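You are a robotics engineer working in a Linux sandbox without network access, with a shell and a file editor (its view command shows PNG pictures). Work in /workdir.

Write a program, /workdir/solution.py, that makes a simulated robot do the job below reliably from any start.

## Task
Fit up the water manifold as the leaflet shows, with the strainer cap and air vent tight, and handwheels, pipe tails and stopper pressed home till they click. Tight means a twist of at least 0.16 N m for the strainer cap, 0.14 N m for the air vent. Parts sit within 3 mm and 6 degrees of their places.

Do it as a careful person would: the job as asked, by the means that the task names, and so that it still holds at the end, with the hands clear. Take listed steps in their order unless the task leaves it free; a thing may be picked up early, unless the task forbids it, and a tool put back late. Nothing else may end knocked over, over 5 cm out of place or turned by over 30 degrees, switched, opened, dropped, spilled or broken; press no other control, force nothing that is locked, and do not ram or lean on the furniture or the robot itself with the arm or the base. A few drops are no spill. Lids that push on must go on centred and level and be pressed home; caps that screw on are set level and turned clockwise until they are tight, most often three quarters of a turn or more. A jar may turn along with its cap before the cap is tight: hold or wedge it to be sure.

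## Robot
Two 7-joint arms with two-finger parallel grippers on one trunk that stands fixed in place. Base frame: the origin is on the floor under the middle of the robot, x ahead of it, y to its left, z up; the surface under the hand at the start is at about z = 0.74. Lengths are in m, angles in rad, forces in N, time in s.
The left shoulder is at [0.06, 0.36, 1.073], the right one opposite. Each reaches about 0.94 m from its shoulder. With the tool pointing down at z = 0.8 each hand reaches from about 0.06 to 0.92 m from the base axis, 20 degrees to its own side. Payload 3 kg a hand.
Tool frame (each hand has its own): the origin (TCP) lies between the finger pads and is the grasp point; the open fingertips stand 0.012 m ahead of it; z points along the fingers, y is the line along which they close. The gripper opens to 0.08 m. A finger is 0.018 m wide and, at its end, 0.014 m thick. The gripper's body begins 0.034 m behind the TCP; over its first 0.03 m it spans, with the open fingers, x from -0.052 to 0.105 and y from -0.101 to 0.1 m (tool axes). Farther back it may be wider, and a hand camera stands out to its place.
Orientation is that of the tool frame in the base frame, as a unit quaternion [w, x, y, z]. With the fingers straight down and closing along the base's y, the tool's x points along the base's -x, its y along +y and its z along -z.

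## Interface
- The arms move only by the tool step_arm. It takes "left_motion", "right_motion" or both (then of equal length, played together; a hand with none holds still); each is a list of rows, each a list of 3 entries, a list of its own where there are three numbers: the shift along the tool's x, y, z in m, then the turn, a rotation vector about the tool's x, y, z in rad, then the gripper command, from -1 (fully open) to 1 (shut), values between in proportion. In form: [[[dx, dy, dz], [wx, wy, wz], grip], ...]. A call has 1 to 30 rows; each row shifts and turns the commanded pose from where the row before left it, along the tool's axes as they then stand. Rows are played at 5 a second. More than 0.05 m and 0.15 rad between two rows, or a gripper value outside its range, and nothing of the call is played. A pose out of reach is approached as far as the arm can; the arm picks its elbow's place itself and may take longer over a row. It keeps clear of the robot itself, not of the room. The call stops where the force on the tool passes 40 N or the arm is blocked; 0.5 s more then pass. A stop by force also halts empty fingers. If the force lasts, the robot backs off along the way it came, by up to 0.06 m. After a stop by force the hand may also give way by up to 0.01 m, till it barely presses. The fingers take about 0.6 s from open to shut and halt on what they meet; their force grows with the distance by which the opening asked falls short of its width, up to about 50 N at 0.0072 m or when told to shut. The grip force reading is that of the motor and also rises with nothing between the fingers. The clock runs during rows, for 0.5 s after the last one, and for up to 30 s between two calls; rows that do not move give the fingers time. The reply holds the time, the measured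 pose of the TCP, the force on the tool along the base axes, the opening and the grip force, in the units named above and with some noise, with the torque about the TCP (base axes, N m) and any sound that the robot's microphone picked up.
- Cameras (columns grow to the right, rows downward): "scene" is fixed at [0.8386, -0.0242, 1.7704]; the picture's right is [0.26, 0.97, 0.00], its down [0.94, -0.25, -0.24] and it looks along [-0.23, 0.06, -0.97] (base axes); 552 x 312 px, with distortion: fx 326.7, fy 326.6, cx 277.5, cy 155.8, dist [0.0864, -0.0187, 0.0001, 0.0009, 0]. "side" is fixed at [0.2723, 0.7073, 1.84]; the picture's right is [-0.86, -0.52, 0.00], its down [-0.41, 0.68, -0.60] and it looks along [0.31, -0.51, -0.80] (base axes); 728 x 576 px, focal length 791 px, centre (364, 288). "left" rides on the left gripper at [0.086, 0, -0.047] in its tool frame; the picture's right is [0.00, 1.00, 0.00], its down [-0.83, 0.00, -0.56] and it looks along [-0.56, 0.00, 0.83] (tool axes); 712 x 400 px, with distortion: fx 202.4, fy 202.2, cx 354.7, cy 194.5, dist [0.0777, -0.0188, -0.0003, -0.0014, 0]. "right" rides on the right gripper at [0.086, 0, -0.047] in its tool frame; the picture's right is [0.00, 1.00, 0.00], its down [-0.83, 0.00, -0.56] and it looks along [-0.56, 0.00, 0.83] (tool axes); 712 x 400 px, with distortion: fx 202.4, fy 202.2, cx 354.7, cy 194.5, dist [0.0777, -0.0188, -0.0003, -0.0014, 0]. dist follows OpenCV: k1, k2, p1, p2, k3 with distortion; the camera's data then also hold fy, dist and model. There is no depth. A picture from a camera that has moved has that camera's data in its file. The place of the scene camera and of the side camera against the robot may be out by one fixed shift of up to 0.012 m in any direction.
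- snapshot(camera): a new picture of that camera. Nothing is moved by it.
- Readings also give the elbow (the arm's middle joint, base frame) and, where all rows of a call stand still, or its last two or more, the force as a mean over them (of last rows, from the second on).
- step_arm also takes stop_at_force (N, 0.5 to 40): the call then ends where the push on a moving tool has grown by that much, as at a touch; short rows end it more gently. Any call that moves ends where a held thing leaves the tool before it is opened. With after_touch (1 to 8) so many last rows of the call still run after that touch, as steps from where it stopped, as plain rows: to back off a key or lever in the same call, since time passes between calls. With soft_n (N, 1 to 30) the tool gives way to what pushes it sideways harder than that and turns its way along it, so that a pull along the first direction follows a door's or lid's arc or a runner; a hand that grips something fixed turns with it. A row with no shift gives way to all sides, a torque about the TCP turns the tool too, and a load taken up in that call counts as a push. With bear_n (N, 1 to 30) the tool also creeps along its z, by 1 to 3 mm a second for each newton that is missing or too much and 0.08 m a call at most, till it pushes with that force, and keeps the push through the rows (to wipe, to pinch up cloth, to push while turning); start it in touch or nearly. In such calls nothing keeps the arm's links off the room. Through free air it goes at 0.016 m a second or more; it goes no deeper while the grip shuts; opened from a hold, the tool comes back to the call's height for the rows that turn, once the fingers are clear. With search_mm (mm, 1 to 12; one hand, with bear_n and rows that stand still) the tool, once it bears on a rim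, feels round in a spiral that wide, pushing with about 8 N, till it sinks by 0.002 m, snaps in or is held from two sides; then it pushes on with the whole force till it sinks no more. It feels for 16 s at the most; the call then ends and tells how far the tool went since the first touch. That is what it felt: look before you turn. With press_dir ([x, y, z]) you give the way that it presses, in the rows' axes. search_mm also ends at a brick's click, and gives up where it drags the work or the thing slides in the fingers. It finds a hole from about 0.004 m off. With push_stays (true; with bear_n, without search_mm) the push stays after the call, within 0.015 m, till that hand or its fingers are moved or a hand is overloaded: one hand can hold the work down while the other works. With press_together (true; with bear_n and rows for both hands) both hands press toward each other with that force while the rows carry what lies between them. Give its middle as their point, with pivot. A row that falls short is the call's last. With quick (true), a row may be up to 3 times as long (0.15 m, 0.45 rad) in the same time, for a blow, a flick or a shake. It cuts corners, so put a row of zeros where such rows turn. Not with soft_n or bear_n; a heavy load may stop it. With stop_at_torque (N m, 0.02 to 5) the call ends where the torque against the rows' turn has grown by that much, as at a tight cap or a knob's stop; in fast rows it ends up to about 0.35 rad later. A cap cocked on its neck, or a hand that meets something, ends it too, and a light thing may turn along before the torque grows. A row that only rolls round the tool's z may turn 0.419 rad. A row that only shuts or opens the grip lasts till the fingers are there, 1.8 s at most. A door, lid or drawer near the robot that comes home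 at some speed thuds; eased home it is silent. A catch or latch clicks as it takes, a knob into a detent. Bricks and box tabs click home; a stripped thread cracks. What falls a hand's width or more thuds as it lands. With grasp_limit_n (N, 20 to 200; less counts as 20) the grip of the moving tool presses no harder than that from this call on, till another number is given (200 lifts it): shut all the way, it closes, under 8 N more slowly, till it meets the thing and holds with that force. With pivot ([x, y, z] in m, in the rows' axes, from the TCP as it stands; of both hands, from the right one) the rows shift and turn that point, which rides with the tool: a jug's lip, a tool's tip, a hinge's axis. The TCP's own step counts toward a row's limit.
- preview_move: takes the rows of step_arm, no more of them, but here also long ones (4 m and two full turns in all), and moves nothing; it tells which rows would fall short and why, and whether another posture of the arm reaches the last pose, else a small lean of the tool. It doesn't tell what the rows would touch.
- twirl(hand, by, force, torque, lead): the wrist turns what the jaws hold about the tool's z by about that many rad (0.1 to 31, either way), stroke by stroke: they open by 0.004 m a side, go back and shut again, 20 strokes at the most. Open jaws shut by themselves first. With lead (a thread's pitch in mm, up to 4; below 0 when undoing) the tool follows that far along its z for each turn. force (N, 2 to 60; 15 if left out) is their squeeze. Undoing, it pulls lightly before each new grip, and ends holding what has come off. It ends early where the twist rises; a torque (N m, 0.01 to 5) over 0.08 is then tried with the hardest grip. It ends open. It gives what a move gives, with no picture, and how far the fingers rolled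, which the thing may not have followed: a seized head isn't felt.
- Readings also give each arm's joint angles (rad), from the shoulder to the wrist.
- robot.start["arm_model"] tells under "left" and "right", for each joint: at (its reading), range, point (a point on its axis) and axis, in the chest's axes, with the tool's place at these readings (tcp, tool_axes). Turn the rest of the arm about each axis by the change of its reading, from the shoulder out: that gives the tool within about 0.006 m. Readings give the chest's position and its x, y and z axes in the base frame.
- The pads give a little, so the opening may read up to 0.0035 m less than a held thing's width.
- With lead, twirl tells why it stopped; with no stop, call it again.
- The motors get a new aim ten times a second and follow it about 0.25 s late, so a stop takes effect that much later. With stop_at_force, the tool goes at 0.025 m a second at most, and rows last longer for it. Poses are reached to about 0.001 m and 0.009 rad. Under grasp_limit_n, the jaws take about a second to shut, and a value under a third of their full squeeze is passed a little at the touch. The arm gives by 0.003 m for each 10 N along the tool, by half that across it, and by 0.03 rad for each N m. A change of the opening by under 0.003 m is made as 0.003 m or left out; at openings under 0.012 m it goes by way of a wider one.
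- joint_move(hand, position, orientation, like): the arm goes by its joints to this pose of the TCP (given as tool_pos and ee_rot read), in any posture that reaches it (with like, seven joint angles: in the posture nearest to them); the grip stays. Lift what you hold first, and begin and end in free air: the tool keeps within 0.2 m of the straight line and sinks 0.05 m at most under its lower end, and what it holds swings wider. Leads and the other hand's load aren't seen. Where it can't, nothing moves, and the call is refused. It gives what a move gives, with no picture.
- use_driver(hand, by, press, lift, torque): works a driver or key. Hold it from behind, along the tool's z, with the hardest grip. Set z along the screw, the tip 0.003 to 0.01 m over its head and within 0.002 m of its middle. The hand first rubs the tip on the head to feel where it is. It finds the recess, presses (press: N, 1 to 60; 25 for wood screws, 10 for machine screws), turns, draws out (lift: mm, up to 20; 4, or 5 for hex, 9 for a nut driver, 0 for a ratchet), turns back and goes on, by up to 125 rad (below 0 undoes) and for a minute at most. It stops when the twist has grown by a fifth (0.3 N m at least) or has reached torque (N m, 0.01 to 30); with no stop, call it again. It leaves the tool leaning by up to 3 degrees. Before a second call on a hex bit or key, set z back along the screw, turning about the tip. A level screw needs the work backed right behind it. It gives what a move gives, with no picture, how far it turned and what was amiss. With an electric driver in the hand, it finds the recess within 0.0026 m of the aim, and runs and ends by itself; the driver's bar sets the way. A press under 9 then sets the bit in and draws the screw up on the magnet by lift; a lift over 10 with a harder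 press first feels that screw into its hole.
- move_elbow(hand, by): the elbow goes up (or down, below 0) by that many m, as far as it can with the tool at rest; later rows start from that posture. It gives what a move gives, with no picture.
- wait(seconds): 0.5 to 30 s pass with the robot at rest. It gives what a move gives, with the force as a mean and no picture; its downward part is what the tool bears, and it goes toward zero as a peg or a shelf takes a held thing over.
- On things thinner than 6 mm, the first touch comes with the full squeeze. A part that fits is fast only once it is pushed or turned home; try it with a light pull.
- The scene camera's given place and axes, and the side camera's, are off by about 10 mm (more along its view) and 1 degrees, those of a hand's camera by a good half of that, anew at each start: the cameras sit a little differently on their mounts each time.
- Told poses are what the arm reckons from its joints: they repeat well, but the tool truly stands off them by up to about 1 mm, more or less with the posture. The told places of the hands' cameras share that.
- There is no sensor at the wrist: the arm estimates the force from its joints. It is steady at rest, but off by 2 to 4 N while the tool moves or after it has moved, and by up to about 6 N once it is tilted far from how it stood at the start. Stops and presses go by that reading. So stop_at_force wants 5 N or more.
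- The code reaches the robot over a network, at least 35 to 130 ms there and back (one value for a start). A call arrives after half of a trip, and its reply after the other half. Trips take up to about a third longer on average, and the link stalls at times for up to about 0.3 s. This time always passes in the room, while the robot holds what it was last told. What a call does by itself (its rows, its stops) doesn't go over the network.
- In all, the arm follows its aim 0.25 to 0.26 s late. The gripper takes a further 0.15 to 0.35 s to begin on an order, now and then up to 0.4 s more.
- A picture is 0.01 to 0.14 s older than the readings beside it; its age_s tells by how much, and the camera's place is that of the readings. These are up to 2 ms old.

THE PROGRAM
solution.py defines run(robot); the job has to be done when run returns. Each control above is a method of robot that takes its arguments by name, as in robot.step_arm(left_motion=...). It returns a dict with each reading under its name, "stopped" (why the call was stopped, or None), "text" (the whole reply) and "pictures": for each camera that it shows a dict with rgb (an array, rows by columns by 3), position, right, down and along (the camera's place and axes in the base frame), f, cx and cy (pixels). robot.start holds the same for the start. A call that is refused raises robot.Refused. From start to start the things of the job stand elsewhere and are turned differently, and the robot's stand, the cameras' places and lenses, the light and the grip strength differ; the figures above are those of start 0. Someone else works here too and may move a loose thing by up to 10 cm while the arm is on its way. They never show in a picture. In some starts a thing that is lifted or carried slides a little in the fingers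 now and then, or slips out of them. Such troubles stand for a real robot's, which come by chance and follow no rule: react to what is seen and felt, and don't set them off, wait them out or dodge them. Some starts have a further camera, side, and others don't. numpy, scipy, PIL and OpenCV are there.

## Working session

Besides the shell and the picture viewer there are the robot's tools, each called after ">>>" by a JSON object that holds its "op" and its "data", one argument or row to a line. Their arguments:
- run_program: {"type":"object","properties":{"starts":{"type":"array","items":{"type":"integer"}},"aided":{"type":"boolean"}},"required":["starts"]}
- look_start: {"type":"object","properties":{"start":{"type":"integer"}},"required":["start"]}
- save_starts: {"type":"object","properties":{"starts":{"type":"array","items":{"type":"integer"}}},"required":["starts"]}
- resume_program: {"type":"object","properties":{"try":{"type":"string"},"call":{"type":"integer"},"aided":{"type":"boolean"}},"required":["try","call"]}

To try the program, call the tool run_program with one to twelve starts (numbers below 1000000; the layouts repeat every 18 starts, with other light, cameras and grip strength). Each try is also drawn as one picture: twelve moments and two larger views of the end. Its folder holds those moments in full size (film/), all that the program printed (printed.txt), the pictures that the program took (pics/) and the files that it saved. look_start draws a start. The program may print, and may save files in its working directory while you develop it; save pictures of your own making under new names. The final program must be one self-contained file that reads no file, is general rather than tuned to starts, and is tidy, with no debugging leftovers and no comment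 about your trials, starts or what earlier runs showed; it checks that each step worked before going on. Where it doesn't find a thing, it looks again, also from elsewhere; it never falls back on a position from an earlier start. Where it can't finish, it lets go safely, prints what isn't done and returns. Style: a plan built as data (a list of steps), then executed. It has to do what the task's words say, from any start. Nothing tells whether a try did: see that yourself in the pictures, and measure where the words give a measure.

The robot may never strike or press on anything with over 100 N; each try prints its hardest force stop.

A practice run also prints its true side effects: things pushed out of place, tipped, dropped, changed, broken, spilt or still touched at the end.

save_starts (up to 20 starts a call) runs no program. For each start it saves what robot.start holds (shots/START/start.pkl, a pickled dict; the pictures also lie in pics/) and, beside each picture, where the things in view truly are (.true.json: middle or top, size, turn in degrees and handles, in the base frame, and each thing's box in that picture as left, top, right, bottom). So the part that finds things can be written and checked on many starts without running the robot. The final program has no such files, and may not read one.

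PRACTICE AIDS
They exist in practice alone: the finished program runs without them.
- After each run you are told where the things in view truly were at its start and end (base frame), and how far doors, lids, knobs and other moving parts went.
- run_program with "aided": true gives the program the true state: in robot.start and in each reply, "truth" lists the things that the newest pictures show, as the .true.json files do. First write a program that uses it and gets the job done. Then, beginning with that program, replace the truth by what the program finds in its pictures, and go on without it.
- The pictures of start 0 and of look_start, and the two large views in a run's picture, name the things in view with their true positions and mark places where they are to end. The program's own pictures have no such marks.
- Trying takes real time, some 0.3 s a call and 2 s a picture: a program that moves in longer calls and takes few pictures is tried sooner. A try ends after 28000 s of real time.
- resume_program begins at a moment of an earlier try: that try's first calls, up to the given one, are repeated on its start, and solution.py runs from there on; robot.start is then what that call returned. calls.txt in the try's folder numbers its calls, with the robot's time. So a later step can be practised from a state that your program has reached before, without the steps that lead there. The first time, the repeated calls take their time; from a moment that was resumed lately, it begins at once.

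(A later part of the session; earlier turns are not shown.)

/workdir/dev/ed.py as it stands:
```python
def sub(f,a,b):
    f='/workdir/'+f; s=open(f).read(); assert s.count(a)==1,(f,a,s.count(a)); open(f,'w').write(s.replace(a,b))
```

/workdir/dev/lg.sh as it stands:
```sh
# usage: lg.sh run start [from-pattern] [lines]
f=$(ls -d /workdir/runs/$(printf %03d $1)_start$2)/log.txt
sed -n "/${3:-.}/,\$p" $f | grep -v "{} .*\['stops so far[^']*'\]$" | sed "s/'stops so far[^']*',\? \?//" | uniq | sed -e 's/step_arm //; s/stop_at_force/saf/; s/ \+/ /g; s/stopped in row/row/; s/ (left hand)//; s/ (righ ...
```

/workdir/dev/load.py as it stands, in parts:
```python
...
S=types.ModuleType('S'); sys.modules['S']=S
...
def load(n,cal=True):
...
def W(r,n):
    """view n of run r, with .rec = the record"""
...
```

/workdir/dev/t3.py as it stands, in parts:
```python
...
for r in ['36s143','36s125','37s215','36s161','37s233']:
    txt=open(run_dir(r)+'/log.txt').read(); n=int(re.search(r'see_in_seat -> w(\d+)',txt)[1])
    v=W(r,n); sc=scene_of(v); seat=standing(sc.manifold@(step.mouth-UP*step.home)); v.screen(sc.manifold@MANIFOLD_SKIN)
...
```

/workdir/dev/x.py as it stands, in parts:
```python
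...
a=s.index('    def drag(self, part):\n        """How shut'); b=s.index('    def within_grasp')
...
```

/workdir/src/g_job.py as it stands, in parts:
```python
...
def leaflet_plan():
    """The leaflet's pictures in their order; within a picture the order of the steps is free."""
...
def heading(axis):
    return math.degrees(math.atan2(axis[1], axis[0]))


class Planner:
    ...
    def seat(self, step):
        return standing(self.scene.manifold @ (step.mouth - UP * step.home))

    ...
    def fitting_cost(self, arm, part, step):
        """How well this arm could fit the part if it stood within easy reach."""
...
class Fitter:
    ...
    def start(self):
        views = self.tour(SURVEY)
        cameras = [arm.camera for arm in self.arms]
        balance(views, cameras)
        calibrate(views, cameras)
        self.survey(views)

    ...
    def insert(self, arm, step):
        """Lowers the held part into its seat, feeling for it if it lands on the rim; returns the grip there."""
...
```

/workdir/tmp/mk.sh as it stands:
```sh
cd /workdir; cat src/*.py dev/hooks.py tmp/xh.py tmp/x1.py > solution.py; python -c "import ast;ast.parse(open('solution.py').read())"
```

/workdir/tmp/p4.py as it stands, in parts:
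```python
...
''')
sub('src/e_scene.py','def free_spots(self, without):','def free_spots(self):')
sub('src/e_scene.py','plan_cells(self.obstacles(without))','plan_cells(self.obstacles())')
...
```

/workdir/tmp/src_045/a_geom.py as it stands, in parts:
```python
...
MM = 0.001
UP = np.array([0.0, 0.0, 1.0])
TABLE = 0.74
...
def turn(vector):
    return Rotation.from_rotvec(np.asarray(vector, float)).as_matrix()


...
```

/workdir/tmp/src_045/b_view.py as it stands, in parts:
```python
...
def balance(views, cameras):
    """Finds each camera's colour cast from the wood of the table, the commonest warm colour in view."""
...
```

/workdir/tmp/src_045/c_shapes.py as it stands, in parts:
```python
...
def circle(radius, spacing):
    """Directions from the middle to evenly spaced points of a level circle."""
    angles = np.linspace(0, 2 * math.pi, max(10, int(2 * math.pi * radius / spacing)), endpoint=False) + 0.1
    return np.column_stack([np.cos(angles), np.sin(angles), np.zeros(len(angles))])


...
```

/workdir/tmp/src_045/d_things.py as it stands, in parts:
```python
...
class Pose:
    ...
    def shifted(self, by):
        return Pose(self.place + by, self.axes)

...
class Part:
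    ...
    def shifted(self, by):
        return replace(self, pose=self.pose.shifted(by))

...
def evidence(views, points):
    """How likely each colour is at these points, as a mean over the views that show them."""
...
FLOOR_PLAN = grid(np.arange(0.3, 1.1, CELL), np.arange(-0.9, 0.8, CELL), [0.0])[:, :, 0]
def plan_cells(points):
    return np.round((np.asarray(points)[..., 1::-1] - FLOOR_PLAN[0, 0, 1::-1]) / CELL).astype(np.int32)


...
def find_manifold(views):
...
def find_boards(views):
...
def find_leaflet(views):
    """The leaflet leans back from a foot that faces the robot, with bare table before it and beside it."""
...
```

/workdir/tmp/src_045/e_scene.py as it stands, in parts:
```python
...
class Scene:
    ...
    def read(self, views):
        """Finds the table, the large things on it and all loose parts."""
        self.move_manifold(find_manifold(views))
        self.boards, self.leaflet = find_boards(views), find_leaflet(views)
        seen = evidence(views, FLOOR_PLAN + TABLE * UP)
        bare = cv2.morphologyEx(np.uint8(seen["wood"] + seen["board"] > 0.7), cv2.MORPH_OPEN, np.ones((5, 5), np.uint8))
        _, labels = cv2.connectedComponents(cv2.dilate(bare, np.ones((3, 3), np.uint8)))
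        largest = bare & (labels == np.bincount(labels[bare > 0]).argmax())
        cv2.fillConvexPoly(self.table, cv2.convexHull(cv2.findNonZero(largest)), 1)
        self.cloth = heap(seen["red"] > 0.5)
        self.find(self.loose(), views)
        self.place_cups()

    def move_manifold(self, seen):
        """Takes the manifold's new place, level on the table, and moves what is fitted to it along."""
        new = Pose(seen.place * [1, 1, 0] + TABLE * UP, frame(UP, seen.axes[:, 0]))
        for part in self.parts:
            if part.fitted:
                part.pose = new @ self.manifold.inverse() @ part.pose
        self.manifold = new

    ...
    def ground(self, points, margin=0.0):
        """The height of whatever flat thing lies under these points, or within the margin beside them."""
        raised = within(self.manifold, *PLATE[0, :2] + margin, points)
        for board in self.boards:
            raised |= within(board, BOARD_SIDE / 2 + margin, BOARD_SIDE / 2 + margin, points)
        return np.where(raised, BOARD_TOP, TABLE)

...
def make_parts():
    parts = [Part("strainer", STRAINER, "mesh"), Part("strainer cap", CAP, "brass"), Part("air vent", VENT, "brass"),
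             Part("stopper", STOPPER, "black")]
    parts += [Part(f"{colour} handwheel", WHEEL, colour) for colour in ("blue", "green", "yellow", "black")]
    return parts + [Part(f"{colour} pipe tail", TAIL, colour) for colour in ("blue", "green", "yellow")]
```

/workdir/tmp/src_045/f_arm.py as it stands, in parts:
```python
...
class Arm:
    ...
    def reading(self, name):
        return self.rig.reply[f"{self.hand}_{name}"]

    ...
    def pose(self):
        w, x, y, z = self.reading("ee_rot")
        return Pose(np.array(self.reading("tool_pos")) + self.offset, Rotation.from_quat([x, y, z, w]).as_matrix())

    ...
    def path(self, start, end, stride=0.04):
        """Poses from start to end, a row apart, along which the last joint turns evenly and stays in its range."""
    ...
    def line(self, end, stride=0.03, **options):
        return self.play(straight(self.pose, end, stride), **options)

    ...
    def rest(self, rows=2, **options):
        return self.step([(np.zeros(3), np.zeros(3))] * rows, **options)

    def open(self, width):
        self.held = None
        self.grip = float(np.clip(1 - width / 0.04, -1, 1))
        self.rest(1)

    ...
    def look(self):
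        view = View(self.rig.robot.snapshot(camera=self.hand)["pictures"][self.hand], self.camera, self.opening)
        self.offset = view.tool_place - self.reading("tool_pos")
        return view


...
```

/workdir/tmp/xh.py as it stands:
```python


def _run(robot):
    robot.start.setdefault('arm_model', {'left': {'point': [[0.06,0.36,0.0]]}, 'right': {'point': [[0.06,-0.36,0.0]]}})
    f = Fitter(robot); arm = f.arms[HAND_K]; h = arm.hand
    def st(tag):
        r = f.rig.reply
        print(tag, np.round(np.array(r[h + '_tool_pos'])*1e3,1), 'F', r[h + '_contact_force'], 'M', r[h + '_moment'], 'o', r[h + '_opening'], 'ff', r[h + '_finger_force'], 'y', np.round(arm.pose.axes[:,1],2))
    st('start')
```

```bash
cd /workdir; sed -n 70,100p dev/load.py; cat dev/dry.py | head -30; grep -n "def find_leaflet" -A32 src/d_things.py; grep -n "^LEAFLET" -A1 src/*.py
```

```text
def bgr(v):
    im=v.rgb[...,::-1].copy(); cv2.putText(im,str(getattr(v,'n','')),(3,14),0,0.5,(0,0,255),1); return im
def truth_of(v,name): return [t for t in v.rec['truth'] or [] if t['name']==name]
def skins(v):
    m=S.Pose(*v.rec['manifold']); out=[m@S.MANIFOLD_SKIN]+[S.Pose(*q)@part_named(k).shape.skin for k,q in v.rec['parts'].items()]
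    if v.rec['held']: name,pl,ax=v.rec['held']; out.append(S.Pose(v.tool_place,v.tool_axes)@S.Pose(pl,ax)@part_named(name).shape.skin)
    return np.vstack(out)
"""Dry run: a perfect robot, no vision. Prints the plan's course and any clash."""
from load import *
import math, traceback
from scipy.spatial.transform import Rotation
MM=S.MM
start0=pickle.load(open(glob.glob('/workdir/shots/*/start.pkl')[0],'rb'))
V=os.environ.get('V')
class Fake:
    class Refused(Exception): pass
    def __init__(s,n):
        s.start=dict(start0); s.state=dict(s.start); s.notes=[]; s.rows=0; s.looks=0; s.f=None; s.clash={}
    def put(s,h,p):
        x,y,z,w=Rotation.from_matrix(p.axes).as_quat(); s.state[h+'_tool_pos']=p.place; s.state[h+'_ee_rot']=[w,x,y,z]
    def reply(s,**k): return dict(s.state,stopped=None,text='',**{})|k
    def check(s,arm,p):
        sc=s.f.scene; boxes=S.hand_boxes(arm.opening); cur=s.cur
        obst=sc.obstacles(arm.held)
        g=S.gap(boxes,p.inverse()@obst)
        if g<-1.0*MM: s.clash[cur,'hand']=min(s.clash.get((cur,'hand'),0),round(g*1e3,1))
        o=s.f.other(arm); g=S.gap(boxes,p.inverse()@(o.pose@S.box_points(S.hand_boxes(o.opening),0.006)))
        if g<1*MM: s.clash[cur,'arms']=min(s.clash.get((cur,'arms'),1),round(g*1e3,1))
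        l,b,_=arm.posture(p.place,p.axis)
        if np.linalg.norm(l)>0.719 or b<0.19 or b>2.7 or not -3.55<arm.roll(p,near=s.state[arm.hand+'_joint angles'][6])<2.0: s.clash[cur,'reach']=s.clash.get((cur,'reach'),0)+1
        if s.f.planner.headroom(p,arm.opening)<-9*MM: s.clash[cur,'ground']=1
    def step_arm(s,left_motion=None,right_motion=None,**k):
        h='left' if left_motion else 'right'; arm=s.f.arms[h=='right']; p=arm.pose; text=''; stopped=None
        for sh,sp,g in left_motion or right_motion:
            assert np.linalg.norm(sh)<=0.05 and (np.linalg.norm(sp)<=0.15 or np.linalg.norm(sp[:2])<1e-6 and abs(sp[2])<=0.419),(sh,sp)
            q=p@S.Pose(np.array(sh),S.turn(sp)); s.rows+=1
            if 'stop_at_force' in k and arm.held and np.linalg.norm(sh)>0:
287:def find_leaflet(views):
288-    """The leaflet leans back from a foot that faces the robot, with bare table before it and beside it."""
289-    seen = evidence(views, FLOOR_PLAN + TABLE * UP)
290-    points = grid(np.arange(-0.1125, -0.07, 3 * MM), np.arange(-0.24, 0.24, 3 * MM), [0.0]).reshape(-1, 3)
291-    inside = (points[:, 0] > LEAFLET[0, 0]) & (abs(points[:, 1]) < LEAFLET[0, 1])
292-    layers = [(seen["white"] * (FLOOR_PLAN[..., 0] > 0.6), points, inside / inside.sum()), (seen["wood"], points, ~inside / np.sum(~inside))]
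293-    _, pose = search_plan(layers, np.radians(np.arange(-20, 21, 2)))
294-    return Pose(*refine(views, lambda eye: outline_probes(LEAFLET, "white", eye), pose.place, pose.axes, freedom((10, 10, 0), (0, 0, 3))))
src/d_things.py:47:LEAFLET = np.array([(-96.5, 210, 4), (-96.5, -210, 4), (53.5, -210, 264), (53.5, 210, 264)]) * MM
src/d_things.py-48-
```

```bash
cd /workdir; cat > tmp/t263.py <<'EOF'
import sys; sys.path.insert(0,'/workdir/dev')
from load import *
r=sys.argv[1]
vs=[W(r,n) for n in range(14)]
S.balance(vs,list({id(v.camera):v.camera for v in vs}.values()))
start0=pickle.load(open(glob.glob('/workdir/shots/*/start.pkl')[0],'rb'))
class R: start=start0
f=S.Fitter(R()); f.scene.read(vs); sc=f.scene
print('manifold',sc.manifold.place,S.heading(sc.manifold.axes[:,0]),'leaflet',sc.leaflet.place,S.heading(sc.leaflet.axes[:,0]),'cloth',len(sc.cloth),sc.cloth.min(0),sc.cloth.max(0),'cups',sc.cups)
step=S.leaflet_plan()[0][0]; part=f.parts['strainer']
print(f.planner.seat(step).place,[f.planner.fitting_cost(a,part,step) for a in f.arms])
seen=S.evidence(vs,S.FLOOR_PLAN+S.TABLE*S.UP)
im=np.dstack([seen['white'],seen['wood'],seen['red']])*255
im=im.astype(np.uint8).copy()
for c in S.plan_cells(sc.cloth): cv2.circle(im,tuple(int(k) for k in c),0,(255,0,255),-1)
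for c in S.plan_cells(sc.leaflet@S.LEAFLET): cv2.circle(im,tuple(int(k) for k in c),3,(0,255,255),-1)
cv2.imwrite('/workdir/tmp/a.png',im); print(im.shape)
EOF
python tmp/t263.py 59s263
```

```text
manifold [ 0.712 -0.054  0.74 ] -90.65049639494035 leaflet [ 0.724 -0.045  0.74 ] -0.8272975340700597 cloth 2656 [ 0.564 -0.9    0.744] [ 0.812 -0.564  0.888] cups [[ 0.681 -0.484  0.748]
 [ 0.688 -0.42   0.748]
 [ 0.695 -0.355  0.748]
 [ 0.615 -0.347  0.748]]
[0.748 0.066 0.764] [inf, inf]
(200, 426, 3)
```

View /workdir/tmp/a.png

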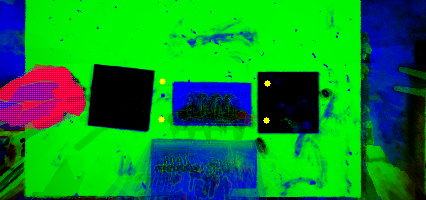

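```bash
cd /workdir; sed -n 225,294p src/d_things.py; grep -n "^PLATE\|^FLOOR_PLAN\|^CELL\|^BOARD" src/*.py; grep -n "def evidence" -A16 src/*.py | cut -d- -f3-
```

```text
    cells = np.round(points @ turn(UP * angle).T / CELL).astype(int) + reach
    kernel = np.zeros((2 * reach + 1,) * 2, np.float32)
    np.add.at(kernel, (cells[:, 0], cells[:, 1]), weights)
    return kernel


def search_plan(layers, angles):
    """The level pose at which most evidence lies under the weights; layers are (evidence, points, weights)."""
    best = (-9, None)
    for angle in angles:
        score = sum(cv2.filter2D(seen, -1, stencil(points, weights, angle), borderType=cv2.BORDER_CONSTANT) for seen, points, weights in layers)
        (top, place), = peaks(score, 1, 1)
        best = max(best, (top, Pose(place + TABLE * UP, turn(UP * angle))), key=lambda each: each[0])
    return best


def slab(half_x, half_y, rim):
    """Points over a rectangle and a rim round it, weighted so that the rim counts against."""
    points = grid(np.arange(-half_x - rim, half_x + rim, 3 * MM), np.arange(-half_y - rim, half_y + rim, 3 * MM), [0.0]).reshape(-1, 3)
    inside = (abs(points[:, 0]) < half_x) & (abs(points[:, 1]) < half_y)
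    return points, np.where(inside, 1 / inside.sum(), -0.7 / (~inside).sum())


def fit_score(views, probes_from, pose):
    total = sum(agreement(view, probes_from(pose.inverse() @ view.place).moved(pose.place, pose.axes), np.zeros((1, 3)))[:, 0] for view in views)
    return total[0] / (total[1] + 10)


def manifold_fits(view, pose):
    """Whether the view bears this pose out, on every side of the plate that it shows."""
    edge = outline_probes(PLATE, "neutral", pose.inverse() @ view.place)
    sides = [edge[sign * edge.points[:, k] > PLATE[0, k] - MM].moved(pose.place, pose.axes) for k in (0, 1) for sign in (1, -1)]
    found, sought = np.hstack([agreement(view, side, np.zeros((1, 3))) for side in sides])
    return fit_score([view], manifold_probes, pose) > 0.44 and min((found + 4) / (sought + 5)) > 0.3


def find_manifold(views):
    metal = MANIFOLD_SKIN[abs(MANIFOLD_SKIN[:, 2] - 44 * MM) < 4 * MM]
    gaps = grid(np.array([-92, -44, 4, 52, 100]) * MM, np.arange(-40, 10, 5) * MM, [0.0]).reshape(-1, 3)
    gaps = np.vstack([gaps, grid(np.arange(-100, 140, 5) * MM, [68 * MM], [0.0]).reshape(-1, 3)])
    weights = np.r_[np.full(len(metal), 1 / len(metal)), np.full(len(gaps), -0.7 / len(gaps))]
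    high, low = evidence(views, FLOOR_PLAN + (TABLE + 0.04) * UP), evidence(views, FLOOR_PLAN + BOARD_TOP * UP)
    layers = [(high["brass"] + high["bore"], np.vstack([metal, gaps]), weights),
              (low["white"] + low["brass"] + low["black"], *slab(0.155, 0.085, 0.012))]
    _, pose = search_plan(layers, np.radians(np.arange(0, 360, 3)))
    return Pose(*refine(best_views(views, pose.place, 8), manifold_probes, pose.place, pose.axes,
                        freedom((10, 10, 0.5), (0, 0, 5)), reaches=(8, 5, 3, 2)))


def find_boards(views):
    green = evidence(views, FLOOR_PLAN + BOARD_TOP * UP)["board"]
    corners = np.array([(1, 1, 0), (-1, 1, 0), (-1, -1, 0), (1, -1, 0)]) * BOARD_SIDE / 2 + (BOARD_TOP - TABLE - 2 * MM) * UP
    boards = []
    for _ in range(2):
        score, pose = search_plan([(green, *slab(BOARD_SIDE / 2, BOARD_SIDE / 2, 0.012))], np.radians(np.arange(-45, 45, 3)))
        if score > 0.35:
            boards.append(Pose(*refine(best_views(views, pose.place, 6), lambda eye: outline_probes(corners, "board", eye),
                                       pose.place, pose.axes, freedom((10, 10, 0), (0, 0, 5)))))
            cv2.fillConvexPoly(green, plan_cells(pose @ corners), 0)
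    return boards


def find_leaflet(views):
    """The leaflet leans back from a foot that faces the robot, with bare table before it and beside it."""
    seen = evidence(views, FLOOR_PLAN + TABLE * UP)
    points = grid(np.arange(-0.1125, -0.07, 3 * MM), np.arange(-0.24, 0.24, 3 * MM), [0.0]).reshape(-1, 3)
    inside = (points[:, 0] > LEAFLET[0, 0]) & (abs(points[:, 1]) < LEAFLET[0, 1])
    layers = [(seen["white"] * (FLOOR_PLAN[..., 0] > 0.6), points, inside / inside.sum()), (seen["wood"], points, ~inside / np.sum(~inside))]
    _, pose = search_plan(layers, np.radians(np.arange(-20, 21, 2)))
    return Pose(*refine(views, lambda eye: outline_probes(LEAFLET, "white", eye), pose.place, pose.axes, freedom((10, 10, 0), (0, 0, 3))))
src/d_things.py:17:BOARD_TOP = TABLE + 8 * MM
src/d_things.py:18:BOARD_SIDE = 0.24
src/d_things.py:22:PLATE = np.array([(155, 85, 8), (-155, 85, 8), (-155, -85, 8), (155, -85, 8)]) * MM
src/d_things.py:199:CELL = 4 * MM
src/d_things.py:200:FLOOR_PLAN = grid(np.arange(0.3, 1.1, CELL), np.arange(-0.9, 0.8, CELL), [0.0])[:, :, 0]
src/d_things.py:188:def evidence(views, points):
    """How likely each colour is at these points, as a mean over the views that show them."""
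    total, count = np.zeros((len(COLOURS),) + points.shape[:-1], np.float32), np.full(points.shape[:-1], 0.02, np.float32)
    for view in views:
        cells = view.cells(view.project(points))
        weight = view.free[cells] * (0.25 / np.maximum(np.linalg.norm(points - view.place, axis=-1), 0.25)) ** 3
        total += view.shades[(slice(None),) + cells] * (weight / 255)
        count += weight
    return dict(zip(COLOURS, total / count))


CELL = 4 * MM
FLOOR_PLAN = grid(np.arange(0.3, 1.1, CELL), np.arange(-0.9, 0.8, CELL), [0.0])[:, :, 0]


def plan_cells(points):
    return np.round((np.asarray(points)[..., 1::-1] - FLOOR_PLAN[0, 0, 1::-1]) / CELL).astype(np.int32)
```

```bash
cd /workdir; python - <<'EOF'
import sys; sys.path.insert(0,'dev')
from ed import sub
sub('src/d_things.py','''def find_leaflet(views):
    """The leaflet leans back from a foot that faces the robot, with bare table before it and beside it."""
''','''def find_leaflet(views, area):
    """The leaflet leans back from a foot in this area that faces the robot, with bare table before it and beside it."""
''')
sub('src/d_things.py','''(seen["white"] * (FLOOR_PLAN[..., 0] > 0.6), points''','''(seen["white"] * area, points''')
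sub('src/e_scene.py','''        self.boards, self.leaflet = find_boards(views), find_leaflet(views)
''','''        self.boards = find_boards(views)
        self.leaflet = find_leaflet(views, (FLOOR_PLAN[..., 0] > 0.6) & (self.ground(FLOOR_PLAN, 0.01) == TABLE))
''')
EOF
cat > dev/tleaf.py <<'EOF'
import sys; sys.path.insert(0,'/workdir/dev')
from load import *
import json,re
T={}
for f in glob.glob('/workdir/shots/*/pics/*.true.json')+glob.glob('/workdir/shots/*/*.true.json'):
    n=int(re.search(r'shots/(\d+)',f)[1])%18
    d=json.load(open(f)); d=d if isinstance(d,list) else next(v for v in d.values() if isinstance(v,list))
    for t in d:
        if t['name']=='leaflet': T[n]=t
runs=sorted(d for d in glob.glob('/workdir/runs/*') if os.path.exists(d+'/w020.pkl') and 'survey -> ' in open(d+'/log.txt').read()[:600] and int(d.split('/')[-1][:3])>=int(sys.argv[1]))
for d in runs[int(sys.argv[2])::2]:
    a,b=d.split('/')[-1].split('_start'); r=f'{int(a)}s{b}'
    try:
        vs=[W(r,n) for n in range(14)]
        S.balance(vs,list({id(v.camera):v.camera for v in vs}.values()))
        sc=S.Scene(S.make_parts()); sc.move_manifold(S.find_manifold(vs)); sc.boards=S.find_boards(vs)
        old=S.find_leaflet(vs,S.FLOOR_PLAN[...,0]>0.6)
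        new=S.find_leaflet(vs,(S.FLOOR_PLAN[...,0]>0.6)&(sc.ground(S.FLOOR_PLAN,0.01)==S.TABLE))
        t=T.get(int(b)%18); c=np.array(t['centre'][:2]) if t else np.zeros(2)
        print(r,int(b)%18,len(sc.boards),np.round((old.place[:2]-c)*1e3),np.round((new.place[:2]-c)*1e3),round(S.heading(new.axes[:,0]),1),flush=True)
    except Exception as e: print(r,'ERR',repr(e)[:80])
EOF
(python dev/tleaf.py 25 0 > tmp/l0.txt &  python dev/tleaf.py 25 1 > tmp/l1.txt; wait); cat tmp/l0.txt tmp/l1.txt | wc -l; cat tmp/l0.txt tmp/l1.txt | tr -d '[]' | awk '{ if ($2=="ERR" || $3!=2 || $4*$4>144 || $5*$5>144 || $6*$6>144 || $7*$7>144) print }'
```

```text
108
25s78 6 2  968. -122.  968. -122. -1.5
25s80 8 2  919. -145.  919. -145. -0.7
25s82 10 2 954. -55. 954. -55. -0.9
26s12 12 2  967. -124.  967. -124. -0.1
27s12 12 2  967. -124.  967. -124. 0.0
27s6 6 2  969. -122.  969. -122. -1.6
28s100 10 2 955. -55. 955. -55. -1.0
28s102 12 2  966. -122.  966. -122. 0.2
28s96 6 2  971. -122.  971. -122. -1.5
28s98 8 2  918. -147.  918. -147. -0.9
29s102 12 2  966. -122.  966. -122. 0.2
31s6 6 2  969. -122.  969. -122. -1.6
33s114 6 2  969. -122.  969. -122. -1.7
37s133 7 2 1006.  -52. 1006.  -52. -3.4
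37s136 10 2 955. -55. 955. -55. -1.0
39s137 11 2 948. -88. 948. -88. -1.1
39s173 11 2 950. -88. 950. -88. -1.0
39s209 11 2 949. -88. 949. -88. -1.0
45s240 6 2  969. -123.  969. -123. -1.6
45s242 8 2  920. -148.  920. -148. -0.9
45s244 10 2 955. -55. 955. -55. -0.9
46s246 12 2  964. -121.  964. -121. 0.2
46s264 12 2  968. -122.  968. -122. 0.3
59s258 6 2  967. -121.  967. -121. -1.4
59s260 8 2  918. -146.  918. -146. -0.6
59s262 10 2 956. -54. 956. -54. -0.8
25s77 5 2  901. -167.  901. -167. -1.1
25s79 7 2 1005.  -51. 1005.  -51. -3.4
25s84 12 2  967. -120.  967. -120. 0.2
26s6 6 2  969. -122.  969. -122. -1.5
28s101 11 2 949. -87. 949. -87. -0.7
28s91 1 2 971. -83. 971. -83. -0.1
28s95 5 2  901. -166.  901. -166. -1.0
28s97 7 2 1006.  -51. 1006.  -51. -3.5
33s109 1 2 972. -84. 972. -84. -0.7
33s113 5 2  902. -167.  902. -167. -1.1
37s134 8 2  919. -147.  919. -147. -0.9
37s137 11 2  948. -100.  948. -100. -1.2
39s119 11 2 948. -86. 948. -86. -0.8
39s155 11 2 949. -92. 949. -92. -1.2
39s191 11 2 949. -87. 949. -87. -1.0
43s155 11 2 948. -95. 948. -95. -1.3
45s235 1 2 972. -85. 972. -85. -0.5
45s239 5 2  901. -167.  901. -167. -1.0
45s241 7 2 1006.  -51. 1006.  -51. -3.5
45s245 11 2 950. -87. 950. -87. -0.8
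59s253 1 2 971. -85. 971. -85. -0.7
59s257 5 2  900. -166.  900. -166. -1.0
59s259 7 2 1004.  -49. 1004.  -49. -3.1
59s263 11 2 724. -45.  949. -120. -0.9
```

```bash
cd /workdir; W=190 bash dev/lg.sh 59 257 "blue handwheel is no longer" 34; echo; grep -B14 -A3 "hold nothing'" runs/059_start260/log.txt | cut -c1-220
```

```text
Setback: the blue handwheel is no longer between the fingers; trying again.
[144|481] . left {'saf': 10} [580.2 181.4 889.7] F [-0.2, -0.2, 1.2] o 0.008 []
[145|482] survey 
[179|547] survey -> manifold [ 597.12 -178.39 740. ] stopper [672.0, -460.0, 759.0]; blue handwheel [565.0, 293.0, 754.0]; green handwheel [591.0, 165.0, 762.0]; yellow handwheel [466.0, -11
[179|547] fit ==================== blue handwheel
[184|586] confirm -> w43 True [565.2 293.48 767.14] z[ 0. 0. -1.] 
[184|586] take left blue handwheel [565.2 293.5 771.1] yaw -160 tilt 10.0 cost 0.9 w 21/37
[187|594] . left {'saf': 9} [565. 295. 769.1] F [0.3, -0.8, 1.1] o 0.0374 []
[189|597] put_down left for left
[191|600] check_hold -> w44 ok hold [0.48 0. 3.62] z[0.17 0. 0.98] 
[192|603] . left {'saf': 5} [648.4 289.1 770. ] F [1.2, -0.6, 1.7] o 0.0208 ['row 13 FORCE']
[194|606] put_down -> [648.1 288.2 830.2] yaw -160 tilt 9.9
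[197|609] confirm -> w45 True [648.4 288.1 767.18] z[-0. -0. -1.] 
[197|609] take left blue handwheel [648.4 288.1 768.2] yaw -160 tilt 0.0 cost 0.9 w 21/37
[200|616] . left {'saf': 9} [648.2 289.1 767.9] F [-0.1, -0.7, 2.3] o 0.0371 []
[202|618] hand_over left
[202|618] handing -> [530. 1.3 960.1] yaw 14 tilt 89.6 take [ 0. 0. 27.5] yaw -148 tilt 0.0
[204|631] . left {} [553.8 61.7 958.1] F [0.0, 2.8, 1.1] o 0.0 ['heard: thud', 'row 23: the held thing left the tool; the commanded pose is now the measured one']
Setback: the blue handwheel is no longer between the fingers; trying again.
[204|631] survey 
[238|695] survey -> manifold [ 597.12 -178.35 740. ] stopper [673.0, -460.0, 759.0]; blue handwheel [612.0, -127.0, 764.0]; green handwheel [591.0, 165.0, 761.0]; yellow handwheel [466.0, -1
[238|695] fit ==================== green handwheel
[241|730] confirm -> w60 True [590.86 165.35 747.96] 
[241|730] take right green handwheel [590.9 165.3 771. ] yaw -30 tilt 0.0 cost 1.1 w 32/48
[244|741] . right {'saf': 9} [591. 166.1 770.5] F [-0.6, 0.6, 1.4] o 0.048 []
[248|748] check_hold -> w61 ok hold [-0.42 0. 22.98] z[-0. -0. -1.] 
[248|748] mm -> w61 0.76 [ 597.04 -178.38] yaw 165.68
[249|751] . right {'saf': 6} [ 607.8 -216. 841.9] F [1.2, 0.5, 1.4] o 0.0307 []
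[250|752] . right {'saf': 6} [ 608.1 -217.3 837.9] F [0.2, 0.5, 2.0] o 0.0307 []
[251|754] . right {'saf': 6} [ 607.9 -216. 826.1] F [-0.3, 0.0, 1.4] o 0.0307 ['row 6 FORCE']
[251|754] depth -> 9.5 lateral [0.2 0.63] [ 607.5 -216.4 826. ] yaw -31 tilt 0.3
[252|756] . right {'saf': 25} [ 608. -216.4 824.7] F [0.0, -1.0, 2.4] o 0.0307 ['heard: snap', 'row 8 FORCE']
[254|759] . right {'saf': 10} [ 608. -216.5 834.6] F [0.4, 0.5, 1.4] o 0.0477 []
[257|762] mm -> w62 0.75 [ 597.19 -178.4 ] yaw 165.68

[61|149]  confirm -> w17 True [584.68 208.82 747.75] z[0. 0. 1.] 
[61|149]  take right strainer cap [584.7 208.8 767.7] yaw -0 tilt 0.0 cost 1.6 w 38/54
[64|157]     . step_arm right {'stop_at_force': 9} [584.  208.3 767.9] F [-1.2, 0.7, 0.6] o 0.054 []
[68|164]  check_hold -> w18 ok hold [-0.28 -0.   20.24] z[ 0.  0. -1.] 
[68|164]  measure_manifold -> w18  0.76 [ 638.9  -150.64] yaw -83.15 off [ 0.39  0.71 -0.42]
[69|168]    . step_arm right {'stop_at_force': 6} [658.7 -27.7 831.1] F [-0.6, 0.5, 0.2] o 0.0378 []
[70|169]    . step_arm right {'stop_at_force': 6} [658.7 -27.8 826.9] F [0.1, 1.2, -0.4] o 0.0378 []
[71|170]    . step_arm right {'stop_at_force': 6} [658.7 -28.2 822.1] F [-1.4, 1.5, -1.9] o 0.0376 ['stopped in row 4 (right hand) FORCE']
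[71|170]  depth -> 2.6 lateral [-0.04 -0.05] [659.1 -27.5 821.7] yaw -2 tilt 0.4
[71|170]  depth -> 2.6 lateral [-0.04 -0.05] [659.1 -27.5 821.7] yaw -2 tilt 0.4
[72|172]    . step_arm right {'bear_n': 6} [658.6 -28.1 820.6] F [-4.0, -0.6, 4.9] o 0.0376 []
[72|172]  depth -> 4.1 lateral [-0.1   0.13] [659.  -27.4 820.2] yaw -2 tilt 0.6
[73|211]    . twirl right {'by': 2, 'force': 20, 'torque': 0.32, 'lead': 1.5} [655.6 -17.9 807.6] F [-0.4, 0.2, -0.4] o 0.0 ['fingers rolled: 1.571', 'strokes: 2', 'stopped: the grip shut on nothing']
[74|213]    . step_arm right {'stop_at_force': 10} [655.6 -17.8 817.2] F [-0.8, 0.3, 0.2] o 0.0 []
[76|216]    . twirl right {'by': 31, 'force': 20, 'torque': 0.32, 'lead': 1.5} [655.  -18.1 830.9] F [-0.8, 0.7, 0.9] o 0.0 ['fingers rolled: 0.0', 'strokes: 0', 'stopped: the jaws are shut, and hold nothing']
Setback: the strainer cap did not come tight: the jaws are shut, and hold nothing; trying again.
[78|219]   . step_arm right {'stop_at_force': 10} [655.3 -18.2 841.4] F [-1.5, 0.5, 0.0] o 0.008 []
[79|220] survey 
```

```bash
cd /workdir; for d in runs/059_start2*; do echo -n "${d: -3} "; grep -A3 "'bear_n': 6}" $d/log.txt | grep "bear_n\|twirl" | head -4 | sed -E "s/^\[[0-9]+\|([0-9]+)\].*\} \[ *([-0-9.]+) +([-0-9.]+) +([-0-9.]+) *\] F (\[[^]]*\]) o ([0-9.]+).*/t\1 z\4 \5 o\6/" | tr '\n' '|'; echo; done; grep -A12 "hold nothing; trying" runs/059_start260/log.txt | cut -c1-230 | tail -9; grep -n "def finger_boxes" -A6 src/*.py | cut -d- -f3-; grep -n "^SPINDLES\|^POT\|^STUD\|^MANIFOLD_SKIN\|^CAP \|^BONNET\|^VENT " src/*.py
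```

```text
252 t202 z820.4 [-3.6, -1.8, 4.4] o0.0374|t218 z820. [0.2, -0.6, -0.6] o0.057|t496 z836.1 [-2.1, 1.7, 6.9] o0.0275|t571 z833.5 [0.1, -1.1, -0.1] o0.0433|
253 t165 z819.9 [-7.9, 2.4, 5.3] o0.0377|t172 z817.7 [-2.7, 0.2, 2.5] o0.0576|t360 z838.1 [2.6, -3.1, 5.4] o0.0271|t434 z834.9 [-0.6, -1.5, 3.6] o0.0432|
254 t160 z819.3 [-1.8, 1.3, 5.1] o0.0378|t167 z816.8 [-1.4, 0.3, -0.2] o0.058|t336 z837.5 [-1.5, 1.3, 4.9] o0.027|t401 z834.7 [0.3, 2.3, 1.9] o0.0422|
255 t215 z822.8 [0.2, -1.5, 5.1] o0.0372|t222 z819.4 [-0.1, 0.7, 0.7] o0.0574|t412 z837.7 [0.4, -5.8, 6.1] o0.0269|t486 z834. [-0.2, -1.9, -0.1] o0.0422|
256 t285 z821. [-1.5, -4.1, 5.3] o0.0363|t300 z820.1 [1.6, -0.4, -0.5] o0.0559|t502 z837. [-1.9, 1.3, 5.5] o0.0281|t567 z834.9 [-1.5, -1.0, 0.6] o0.0437|
257 t164 z820.2 [-0.4, -0.1, 3.5] o0.0362|t171 z818.4 [0.9, -0.3, 0.4] o0.055|t378 z837.1 [-1.3, 3.9, 5.3] o0.0278|t451 z832.7 [0.3, -1.1, 2.6] o0.0438|
258 t195 z820.3 [-1.0, -8.5, 6.7] o0.0362|t203 z819.3 [0.7, -0.1, 2.6] o0.055|t387 z837.6 [-4.0, -1.9, 6.5] o0.0272|t471 z833.5 [-0.2, -1.0, 0.2] o0.0429|
259 t156 z820.7 [-4.8, 0.9, 4.0] o0.0376|t163 z818.1 [-0.8, -1.6, 0.4] o0.0578|t381 z837.3 [-5.8, -2.8, 4.4] o0.0274|t443 z833.1 [0.0, -2.3, 0.2] o0.0426|
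260 t172 z820.6 [-4.0, -0.6, 4.9] o0.0376|t211 z807.6 [-0.4, 0.2, -0.4] o0.0|t554 z837. [-2.0, 0.2, 5.0] o0.0273|t628 z833.2 [0.4, -0.1, -0.7] o0.0424|
261 t157 z819.5 [-4.4, 2.4, 3.6] o0.0367|t165 z816.7 [-0.2, -0.6, 1.9] o0.0558|t374 z837.1 [-4.9, -1.1, 4.7] o0.0272|t440 z833.9 [-2.7, 1.4, -0.5] o0.0422|
262 t156 z821.3 [-3.2, -0.5, 4.2] o0.0371|t164 z818.3 [-0.7, -1.3, 0.8] o0.0571|t368 z837.5 [-2.8, -2.4, 5.7] o0.0273|t442 z834.2 [-1.5, -0.1, -1.4] o0.0432|
263 
[143|384] fit ==================== air vent
[150|427]  confirm -> w44 True [621.35 266.15 758.83] z[-0.55  0.83 -0.1 ] 
[150|427]  take left air vent [614.7 276.1 762. ] yaw -56 tilt 0.0 cost 2.2 w 28/44
[153|435]     . step_arm left {'stop_at_force': 9} [615.9 275.1 761.2] F [-1.9, 1.6, -2.7] o 0.0441 []
[155|438]  put_down left for left
[157|441]   check_hold -> w45 ok hold [-11.05  -0.     3.14] z[1.   0.   0.09] 
[158|445]     . step_arm left {'stop_at_force': 5} [742.1 307.  758.3] F [-0.9, 0.3, -1.9] o 0.0269 ['stopped in row 13 (left hand) FORCE']
[160|447]  put_down -> [740.9 307.9 818. ] yaw -100 tilt 5.5
[167|468]  confirm -> w47 True [735.51 297.88 754.7 ] z[ 0.18  0.98 -0.02] 
src/b_view.py:159:def finger_boxes(opening):
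    """The fingers as boxes (lowest and highest corner) in the tool's axes."""
    boxes = []
    for inner, outer, back, front in ((0, 0.0145, -0.008, 0.0125), (0.002, 0.021, -0.020, -0.008), (0.002, 0.027, -0.036, -0.020)):
        for side in (1, -1):
            low, high = sorted(side * (opening / 2 + y) for y in (inner, outer))
            boxes.append(((-0.010, low, back), (0.010, high, front)))
src/d_things.py:12:CAP = Turned([(0, 18.6, 29, 19, "own"), (29, 19, 31, 16, "own")], marks=[(0, 14.3, "bore")], rims=[(0, 18.6), (0, 14.3), (29, 19)], grip=20, give=3)
src/d_things.py:13:VENT = Turned([(0, 9.5, 12, 9.5, "own"), (12, 12, 14.5, 14, "own"), (14.5, 14, 45, 14, "own"), (45, 14, 48, 11, "own"),
src/d_things.py:23:POT = np.array([-120, 35, 64]) * MM
src/d_things.py:24:STUD = np.array([125, 35, 63]) * MM
src/d_things.py:25:SPINDLES = [np.array([x, 35, 72.5]) * MM for x in (-68, -20, 28, 76)]
src/d_things.py:46:MANIFOLD_SKIN = manifold_skin()
```

```bash
cd /workdir; cat > tmp/x1.py <<'EOF'
    arm.open(0.05); st('open')
    arm.look()
HAND_K = 1
EOF
bash tmp/mk.sh; grep -A5 "hold nothing; trying" runs/059_start260/log.txt | cut -c1-230 | tail -3
```

```text
[143|384] survey -> manifold [ 650.55 -148.16  740.  ] z[0. 0. 1.] strainer cap None; air vent [606.0, 289.0, 755.0]; stopper [668.0, -485.0, 758.0]; blue handwheel [754.0, 210.0, 762.0]; green handwheel [663.0, 192.0, 762.0]; yel
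[143|384] fit ==================== air vent
[150|427]  confirm -> w44 True [621.35 266.15 758.83] z[-0.55  0.83 -0.1 ] 
```

>>> {"op": "resume_program", "data": {
  "try": "059_start260",
  "call": 72
}}

```text
start 260: the program ran to its end; ended at 174 s after 2 calls; force stops 0; side effects: manifold strainer cap is still touched; picture: runs/060_start260/film.png
truly, at the start (base frame, m): water manifold middle [0.639, -0.152, 0.776], turned -83.0 degrees; strainer middle [0.707, 0.205, 0.776], turned 14.0 degrees; strainer cap middle [0.586, 0.208, 0.763], turned 87.0 degrees; air vent middle [0.606, 0.29, 0.756], turned 127.0 degrees; handwheel middle [0.755, 0.21, 0.761], turned 76.0 degrees; pipe tail middle [0.619, -0.585, 0.798], turned -99.0 degrees; handwheel middle [0.664, 0.192, 0.761], turned -4.0 degrees; pipe tail middle [0.56, -0.444, 0.798], turned -99.0 degrees; handwheel middle [0.74, 0.104, 0.761], turned 67.0 degrees; pipe tail middle [0.639, -0.456, 0.798], turned -99.0 degrees; handwheel middle [0.613, 0.112, 0.761], turned -113.0 degrees; blanking stopper middle [0.669, -0.486, 0.758], turned 179.0 degrees; valve parts board middle [0.655, 0.15, 0.744], turned -90.0 degrees; leaflet middle [0.917, -0.146, 0.873], turned -91.0 degrees; pipe board middle [0.63, -0.516, 0.752], turned -99.0 degrees
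truly, at the end (base frame, m): water manifold middle [0.639, -0.15, 0.776], turned -84.0 degrees; strainer middle [0.66, -0.028, 0.792], turned 13.0 degrees; strainer cap middle [0.66, -0.027, 0.816], turned 85.0 degrees; air vent middle [0.606, 0.29, 0.756], turned 133.0 degrees; handwheel middle [0.755, 0.21, 0.761], turned 76.0 degrees; pipe tail middle [0.619, -0.585, 0.798], turned -99.0 degrees; handwheel middle [0.664, 0.192, 0.761], turned -4.0 degrees; pipe tail middle [0.56, -0.444, 0.798], turned -99.0 degrees; handwheel middle [0.74, 0.104, 0.761], turned 67.0 degrees; pipe tail middle [0.639, -0.456, 0.798], turned -99.0 degrees; handwheel middle [0.613, 0.112, 0.761], turned -113.0 degrees; blanking stopper middle [0.669, -0.486, 0.758], turned 179.0 degrees; valve parts board middle [0.655, 0.15, 0.744], turned -90.0 degrees; leaflet middle [0.917, -0.146, 0.873], turned -91.0 degrees
start [658.5 -28.3 820.6] F [-4.0, -0.6, 4.9] M [0.24, -0.09, -0.01] o 0.0376 ff 43.3 y [0.03 1.   0.01]
open [658.9 -32.4 820.3] F [-4.4, -8.2, 1.0] M [0.39, 0.07, -0.04] o 0.0485 ff 0.1 y [0.03 1.   0.02]
```

>>> {"op": "resume_program", "data": {
  "try": "059_start260",
  "call": 71
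}}

```text
start 260: the program ran to its end; ended at 171 s after 2 calls; force stops 0; side effects: manifold strainer cap is still touched; picture: runs/061_start260/film.png
truly, at the start (base frame, m): water manifold middle [0.639, -0.152, 0.776], turned -83.0 degrees; strainer middle [0.707, 0.205, 0.776], turned 14.0 degrees; strainer cap middle [0.586, 0.208, 0.763], turned 87.0 degrees; air vent middle [0.606, 0.29, 0.756], turned 127.0 degrees; handwheel middle [0.755, 0.21, 0.761], turned 76.0 degrees; pipe tail middle [0.619, -0.585, 0.798], turned -99.0 degrees; handwheel middle [0.664, 0.192, 0.761], turned -4.0 degrees; pipe tail middle [0.56, -0.444, 0.798], turned -99.0 degrees; handwheel middle [0.74, 0.104, 0.761], turned 67.0 degrees; pipe tail middle [0.639, -0.456, 0.798], turned -99.0 degrees; handwheel middle [0.613, 0.112, 0.761], turned -113.0 degrees; blanking stopper middle [0.669, -0.486, 0.758], turned 179.0 degrees; valve parts board middle [0.655, 0.15, 0.744], turned -90.0 degrees; leaflet middle [0.917, -0.146, 0.873], turned -91.0 degrees; pipe board middle [0.63, -0.516, 0.752], turned -99.0 degrees
truly, at the end (base frame, m): water manifold middle [0.639, -0.151, 0.776], turned -83.0 degrees; strainer middle [0.659, -0.028, 0.792], turned 13.0 degrees; strainer cap middle [0.66, -0.027, 0.818], turned 85.0 degrees; air vent middle [0.606, 0.29, 0.756], turned 133.0 degrees; handwheel middle [0.755, 0.21, 0.761], turned 76.0 degrees; pipe tail middle [0.619, -0.585, 0.798], turned -99.0 degrees; handwheel middle [0.664, 0.192, 0.761], turned -4.0 degrees; pipe tail middle [0.56, -0.444, 0.798], turned -99.0 degrees; handwheel middle [0.74, 0.104, 0.761], turned 67.0 degrees; pipe tail middle [0.639, -0.456, 0.798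], turned -99.0 degrees; handwheel middle [0.613, 0.112, 0.761], turned -113.0 degrees; blanking stopper middle [0.669, -0.486, 0.758], turned 179.0 degrees; valve parts board middle [0.655, 0.15, 0.744], turned -90.0 degrees; leaflet middle [0.917, -0.146, 0.873], turned -91.0 degrees
start [658.8 -28.1 822.2] F [-1.4, 1.5, -1.9] M [0.04, -0.21, -0.05] o 0.0376 ff 43.7 y [0.03 1.   0.01]
open [658.5 -31.5 820.8] F [-4.3, -5.3, -1.5] M [-0.11, 0.04, -0.05] o 0.0487 ff 0.0 y [ 0.03  1.   -0.  ]
```

>>> {"op": "resume_program", "data": {
  "try": "059_start260",
  "call": 70
}}

```text
start 260: the program ran to its end; ended at 170 s after 2 calls; force stops 0; side effects: none; picture: runs/062_start260/film.png
truly, at the start (base frame, m): water manifold middle [0.639, -0.152, 0.776], turned -83.0 degrees; strainer middle [0.707, 0.205, 0.776], turned 14.0 degrees; strainer cap middle [0.586, 0.208, 0.763], turned 87.0 degrees; air vent middle [0.606, 0.29, 0.756], turned 127.0 degrees; handwheel middle [0.755, 0.21, 0.761], turned 76.0 degrees; pipe tail middle [0.619, -0.585, 0.798], turned -99.0 degrees; handwheel middle [0.664, 0.192, 0.761], turned -4.0 degrees; pipe tail middle [0.56, -0.444, 0.798], turned -99.0 degrees; handwheel middle [0.74, 0.104, 0.761], turned 67.0 degrees; pipe tail middle [0.639, -0.456, 0.798], turned -99.0 degrees; handwheel middle [0.613, 0.112, 0.761], turned -113.0 degrees; blanking stopper middle [0.669, -0.486, 0.758], turned 179.0 degrees; valve parts board middle [0.655, 0.15, 0.744], turned -90.0 degrees; leaflet middle [0.917, -0.146, 0.873], turned -91.0 degrees; pipe board middle [0.63, -0.516, 0.752], turned -99.0 degrees
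truly, at the end (base frame, m): water manifold middle [0.639, -0.152, 0.776], turned -83.0 degrees; strainer middle [0.659, -0.029, 0.792], turned 14.0 degrees; strainer cap middle [0.659, -0.028, 0.816], turned 87.0 degrees; air vent middle [0.606, 0.29, 0.756], turned 133.0 degrees; handwheel middle [0.755, 0.21, 0.761], turned 76.0 degrees; pipe tail middle [0.619, -0.585, 0.798], turned -99.0 degrees; handwheel middle [0.664, 0.192, 0.761], turned -4.0 degrees; pipe tail middle [0.56, -0.444, 0.798], turned -99.0 degrees; handwheel middle [0.74, 0.104, 0.761], turned 67.0 degrees; pipe tail middle [0.639, -0.456, 0.798], turned -99.0 degrees; handwheel middle [0.613, 0.112, 0.761], turned -113.0 degrees; blanking stopper middle [0.669, -0.486, 0.758], turned 179.0 degrees; valve parts board middle [0.655, 0.15, 0.744], turned -90.0 degrees; leaflet middle [0.917, -0.146, 0.873], turned -91.0 degrees
start [658.7 -27.8 827. ] F [0.1, 1.2, -0.4] M [0.04, 0.2, -0.15] o 0.0378 ff 45.3 y [ 0.03  1.   -0.  ]
open [659.  -28.3 827.2] F [-0.5, 1.3, -0.2] M [0.0, 0.14, 0.03] o 0.05 ff 0.0 y [0.03 1.   0.01]
```

```bash
cd /workdir; cat > tmp/x1.py <<'EOF'
    arm.grip = 1.0
    if LIM: arm.rest(2, grasp_limit_n=LIM); st('eased')
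    arm.line(Pose(np.array([658.7, -27.9, 809.4]) * MM, arm.pose.axes), stride=0.003, stop_at_force=6); st('touch')
    arm.rest(4, bear_n=6, press_dir=arm.downward); st('bear')
    arm.open(0.05); st('open')
HAND_K = 1
LIM = 0
EOF
bash tmp/mk.sh
```

```text
(no output)
```

>>> {"op": "resume_program", "data": {
  "try": "059_start260",
  "call": 70
}}

```text
start 260: the program ran to its end; ended at 173 s after 3 calls; force stops 0; side effects: none; picture: runs/063_start260/film.png
truly, at the start (base frame, m): water manifold middle [0.639, -0.152, 0.776], turned -83.0 degrees; strainer middle [0.707, 0.205, 0.776], turned 14.0 degrees; strainer cap middle [0.586, 0.208, 0.763], turned 87.0 degrees; air vent middle [0.606, 0.29, 0.756], turned 127.0 degrees; handwheel middle [0.755, 0.21, 0.761], turned 76.0 degrees; pipe tail middle [0.619, -0.585, 0.798], turned -99.0 degrees; handwheel middle [0.664, 0.192, 0.761], turned -4.0 degrees; pipe tail middle [0.56, -0.444, 0.798], turned -99.0 degrees; handwheel middle [0.74, 0.104, 0.761], turned 67.0 degrees; pipe tail middle [0.639, -0.456, 0.798], turned -99.0 degrees; handwheel middle [0.613, 0.112, 0.761], turned -113.0 degrees; blanking stopper middle [0.669, -0.486, 0.758], turned 179.0 degrees; valve parts board middle [0.655, 0.15, 0.744], turned -90.0 degrees; leaflet middle [0.917, -0.146, 0.873], turned -91.0 degrees; pipe board middle [0.63, -0.516, 0.752], turned -99.0 degrees
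truly, at the end (base frame, m): water manifold middle [0.639, -0.151, 0.776], turned -83.0 degrees; strainer middle [0.66, -0.028, 0.792], turned 13.0 degrees; strainer cap middle [0.66, -0.027, 0.816], turned 84.0 degrees; air vent middle [0.606, 0.29, 0.756], turned 133.0 degrees; handwheel middle [0.755, 0.21, 0.761], turned 76.0 degrees; pipe tail middle [0.619, -0.585, 0.798], turned -99.0 degrees; handwheel middle [0.664, 0.192, 0.761], turned -4.0 degrees; pipe tail middle [0.56, -0.444, 0.798], turned -99.0 degrees; handwheel middle [0.74, 0.104, 0.761], turned 67.0 degrees; pipe tail middle [0.639, -0.456, 0.798], turned -99.0 degrees; handwheel middle [0.613, 0.112, 0.761], turned -113.0 degrees; blanking stopper middle [0.669, -0.486, 0.758], turned 179.0 degrees; valve parts board middle [0.655, 0.15, 0.744], turned -90.0 degrees; leaflet middle [0.917, -0.146, 0.873], turned -91.0 degrees
start [658.7 -27.8 827. ] F [0.1, 1.2, -0.4] M [0.04, 0.2, -0.15] o 0.0378 ff 45.3 y [ 0.03  1.   -0.  ]
touch [658.3 -28.  820.4] F [-2.1, 1.2, -4.0] M [0.09, -0.21, 0.03] o 0.0378 ff 44.1 y [0.03 1.   0.01]
bear [658.3 -28.  820.4] F [-9.1, -0.7, 4.5] M [0.05, -0.16, -0.01] o 0.0378 ff 43.9 y [0.03 1.   0.01]
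open [658.4 -28.  820.4] F [-1.4, 0.4, -1.5] M [0.11, 0.03, 0.06] o 0.0498 ff 0.1 y [0.03 1.   0.01]
```

```bash
cd /workdir; cat > tmp/x1.py <<'EOF'
    rng = np.random.default_rng(SEED)
    home = arm.pose; rec = []
    arm.grip = 1.0
    for k in range(N):
        p = Pose(home.place + [*rng.normal(0, 0.0004, 2), 0], home.axes)
        arm.line(p, grasp_limit_n=LIM)
        arm.line(p.shifted(-0.018 * UP), stride=0.003, stop_at_force=6)
        arm.rest(4, bear_n=6, press_dir=arm.downward)
        z, o = arm.pose.place[2], arm.opening
        if z > 0.8235: rec.append('RIM'); st('rim'); break
        y0 = arm.pose.place @ arm.pose.axes[:, 1]
        arm.open(0.05)
        fy = np.array(arm.reading('contact_force')) @ arm.pose.axes[:, 1]
        rec.append(f"{o*1e3:.1f}/{fy:.0f}")
        if abs(fy) > 4: rec.append('CLING'); st('cling'); break
        arm.line(Pose(np.array([*home.place[:2], 0.8205]), home.axes @ turn(UP * rng.uniform(-0.15, 0.15))))
        arm.grip = 1.0
        arm.rest(1, grasp_limit_n=20)
        arm.step([((0, 0, -0.0015), (0, 0, -0.2))] * 3 + [((0, 0, 0), (0, 0, 0))])
        if arm.line(Pose(home.place, arm.pose.axes), stride=0.003, stop_at_force=10): rec.append('FAST'); st('fast'); break
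    print(len(rec), ' '.join(rec[-16:]))
HAND_K = 1
LIM = 200; N = 80; SEED = 1
EOF
bash tmp/mk.sh
```

```text
(no output)
```

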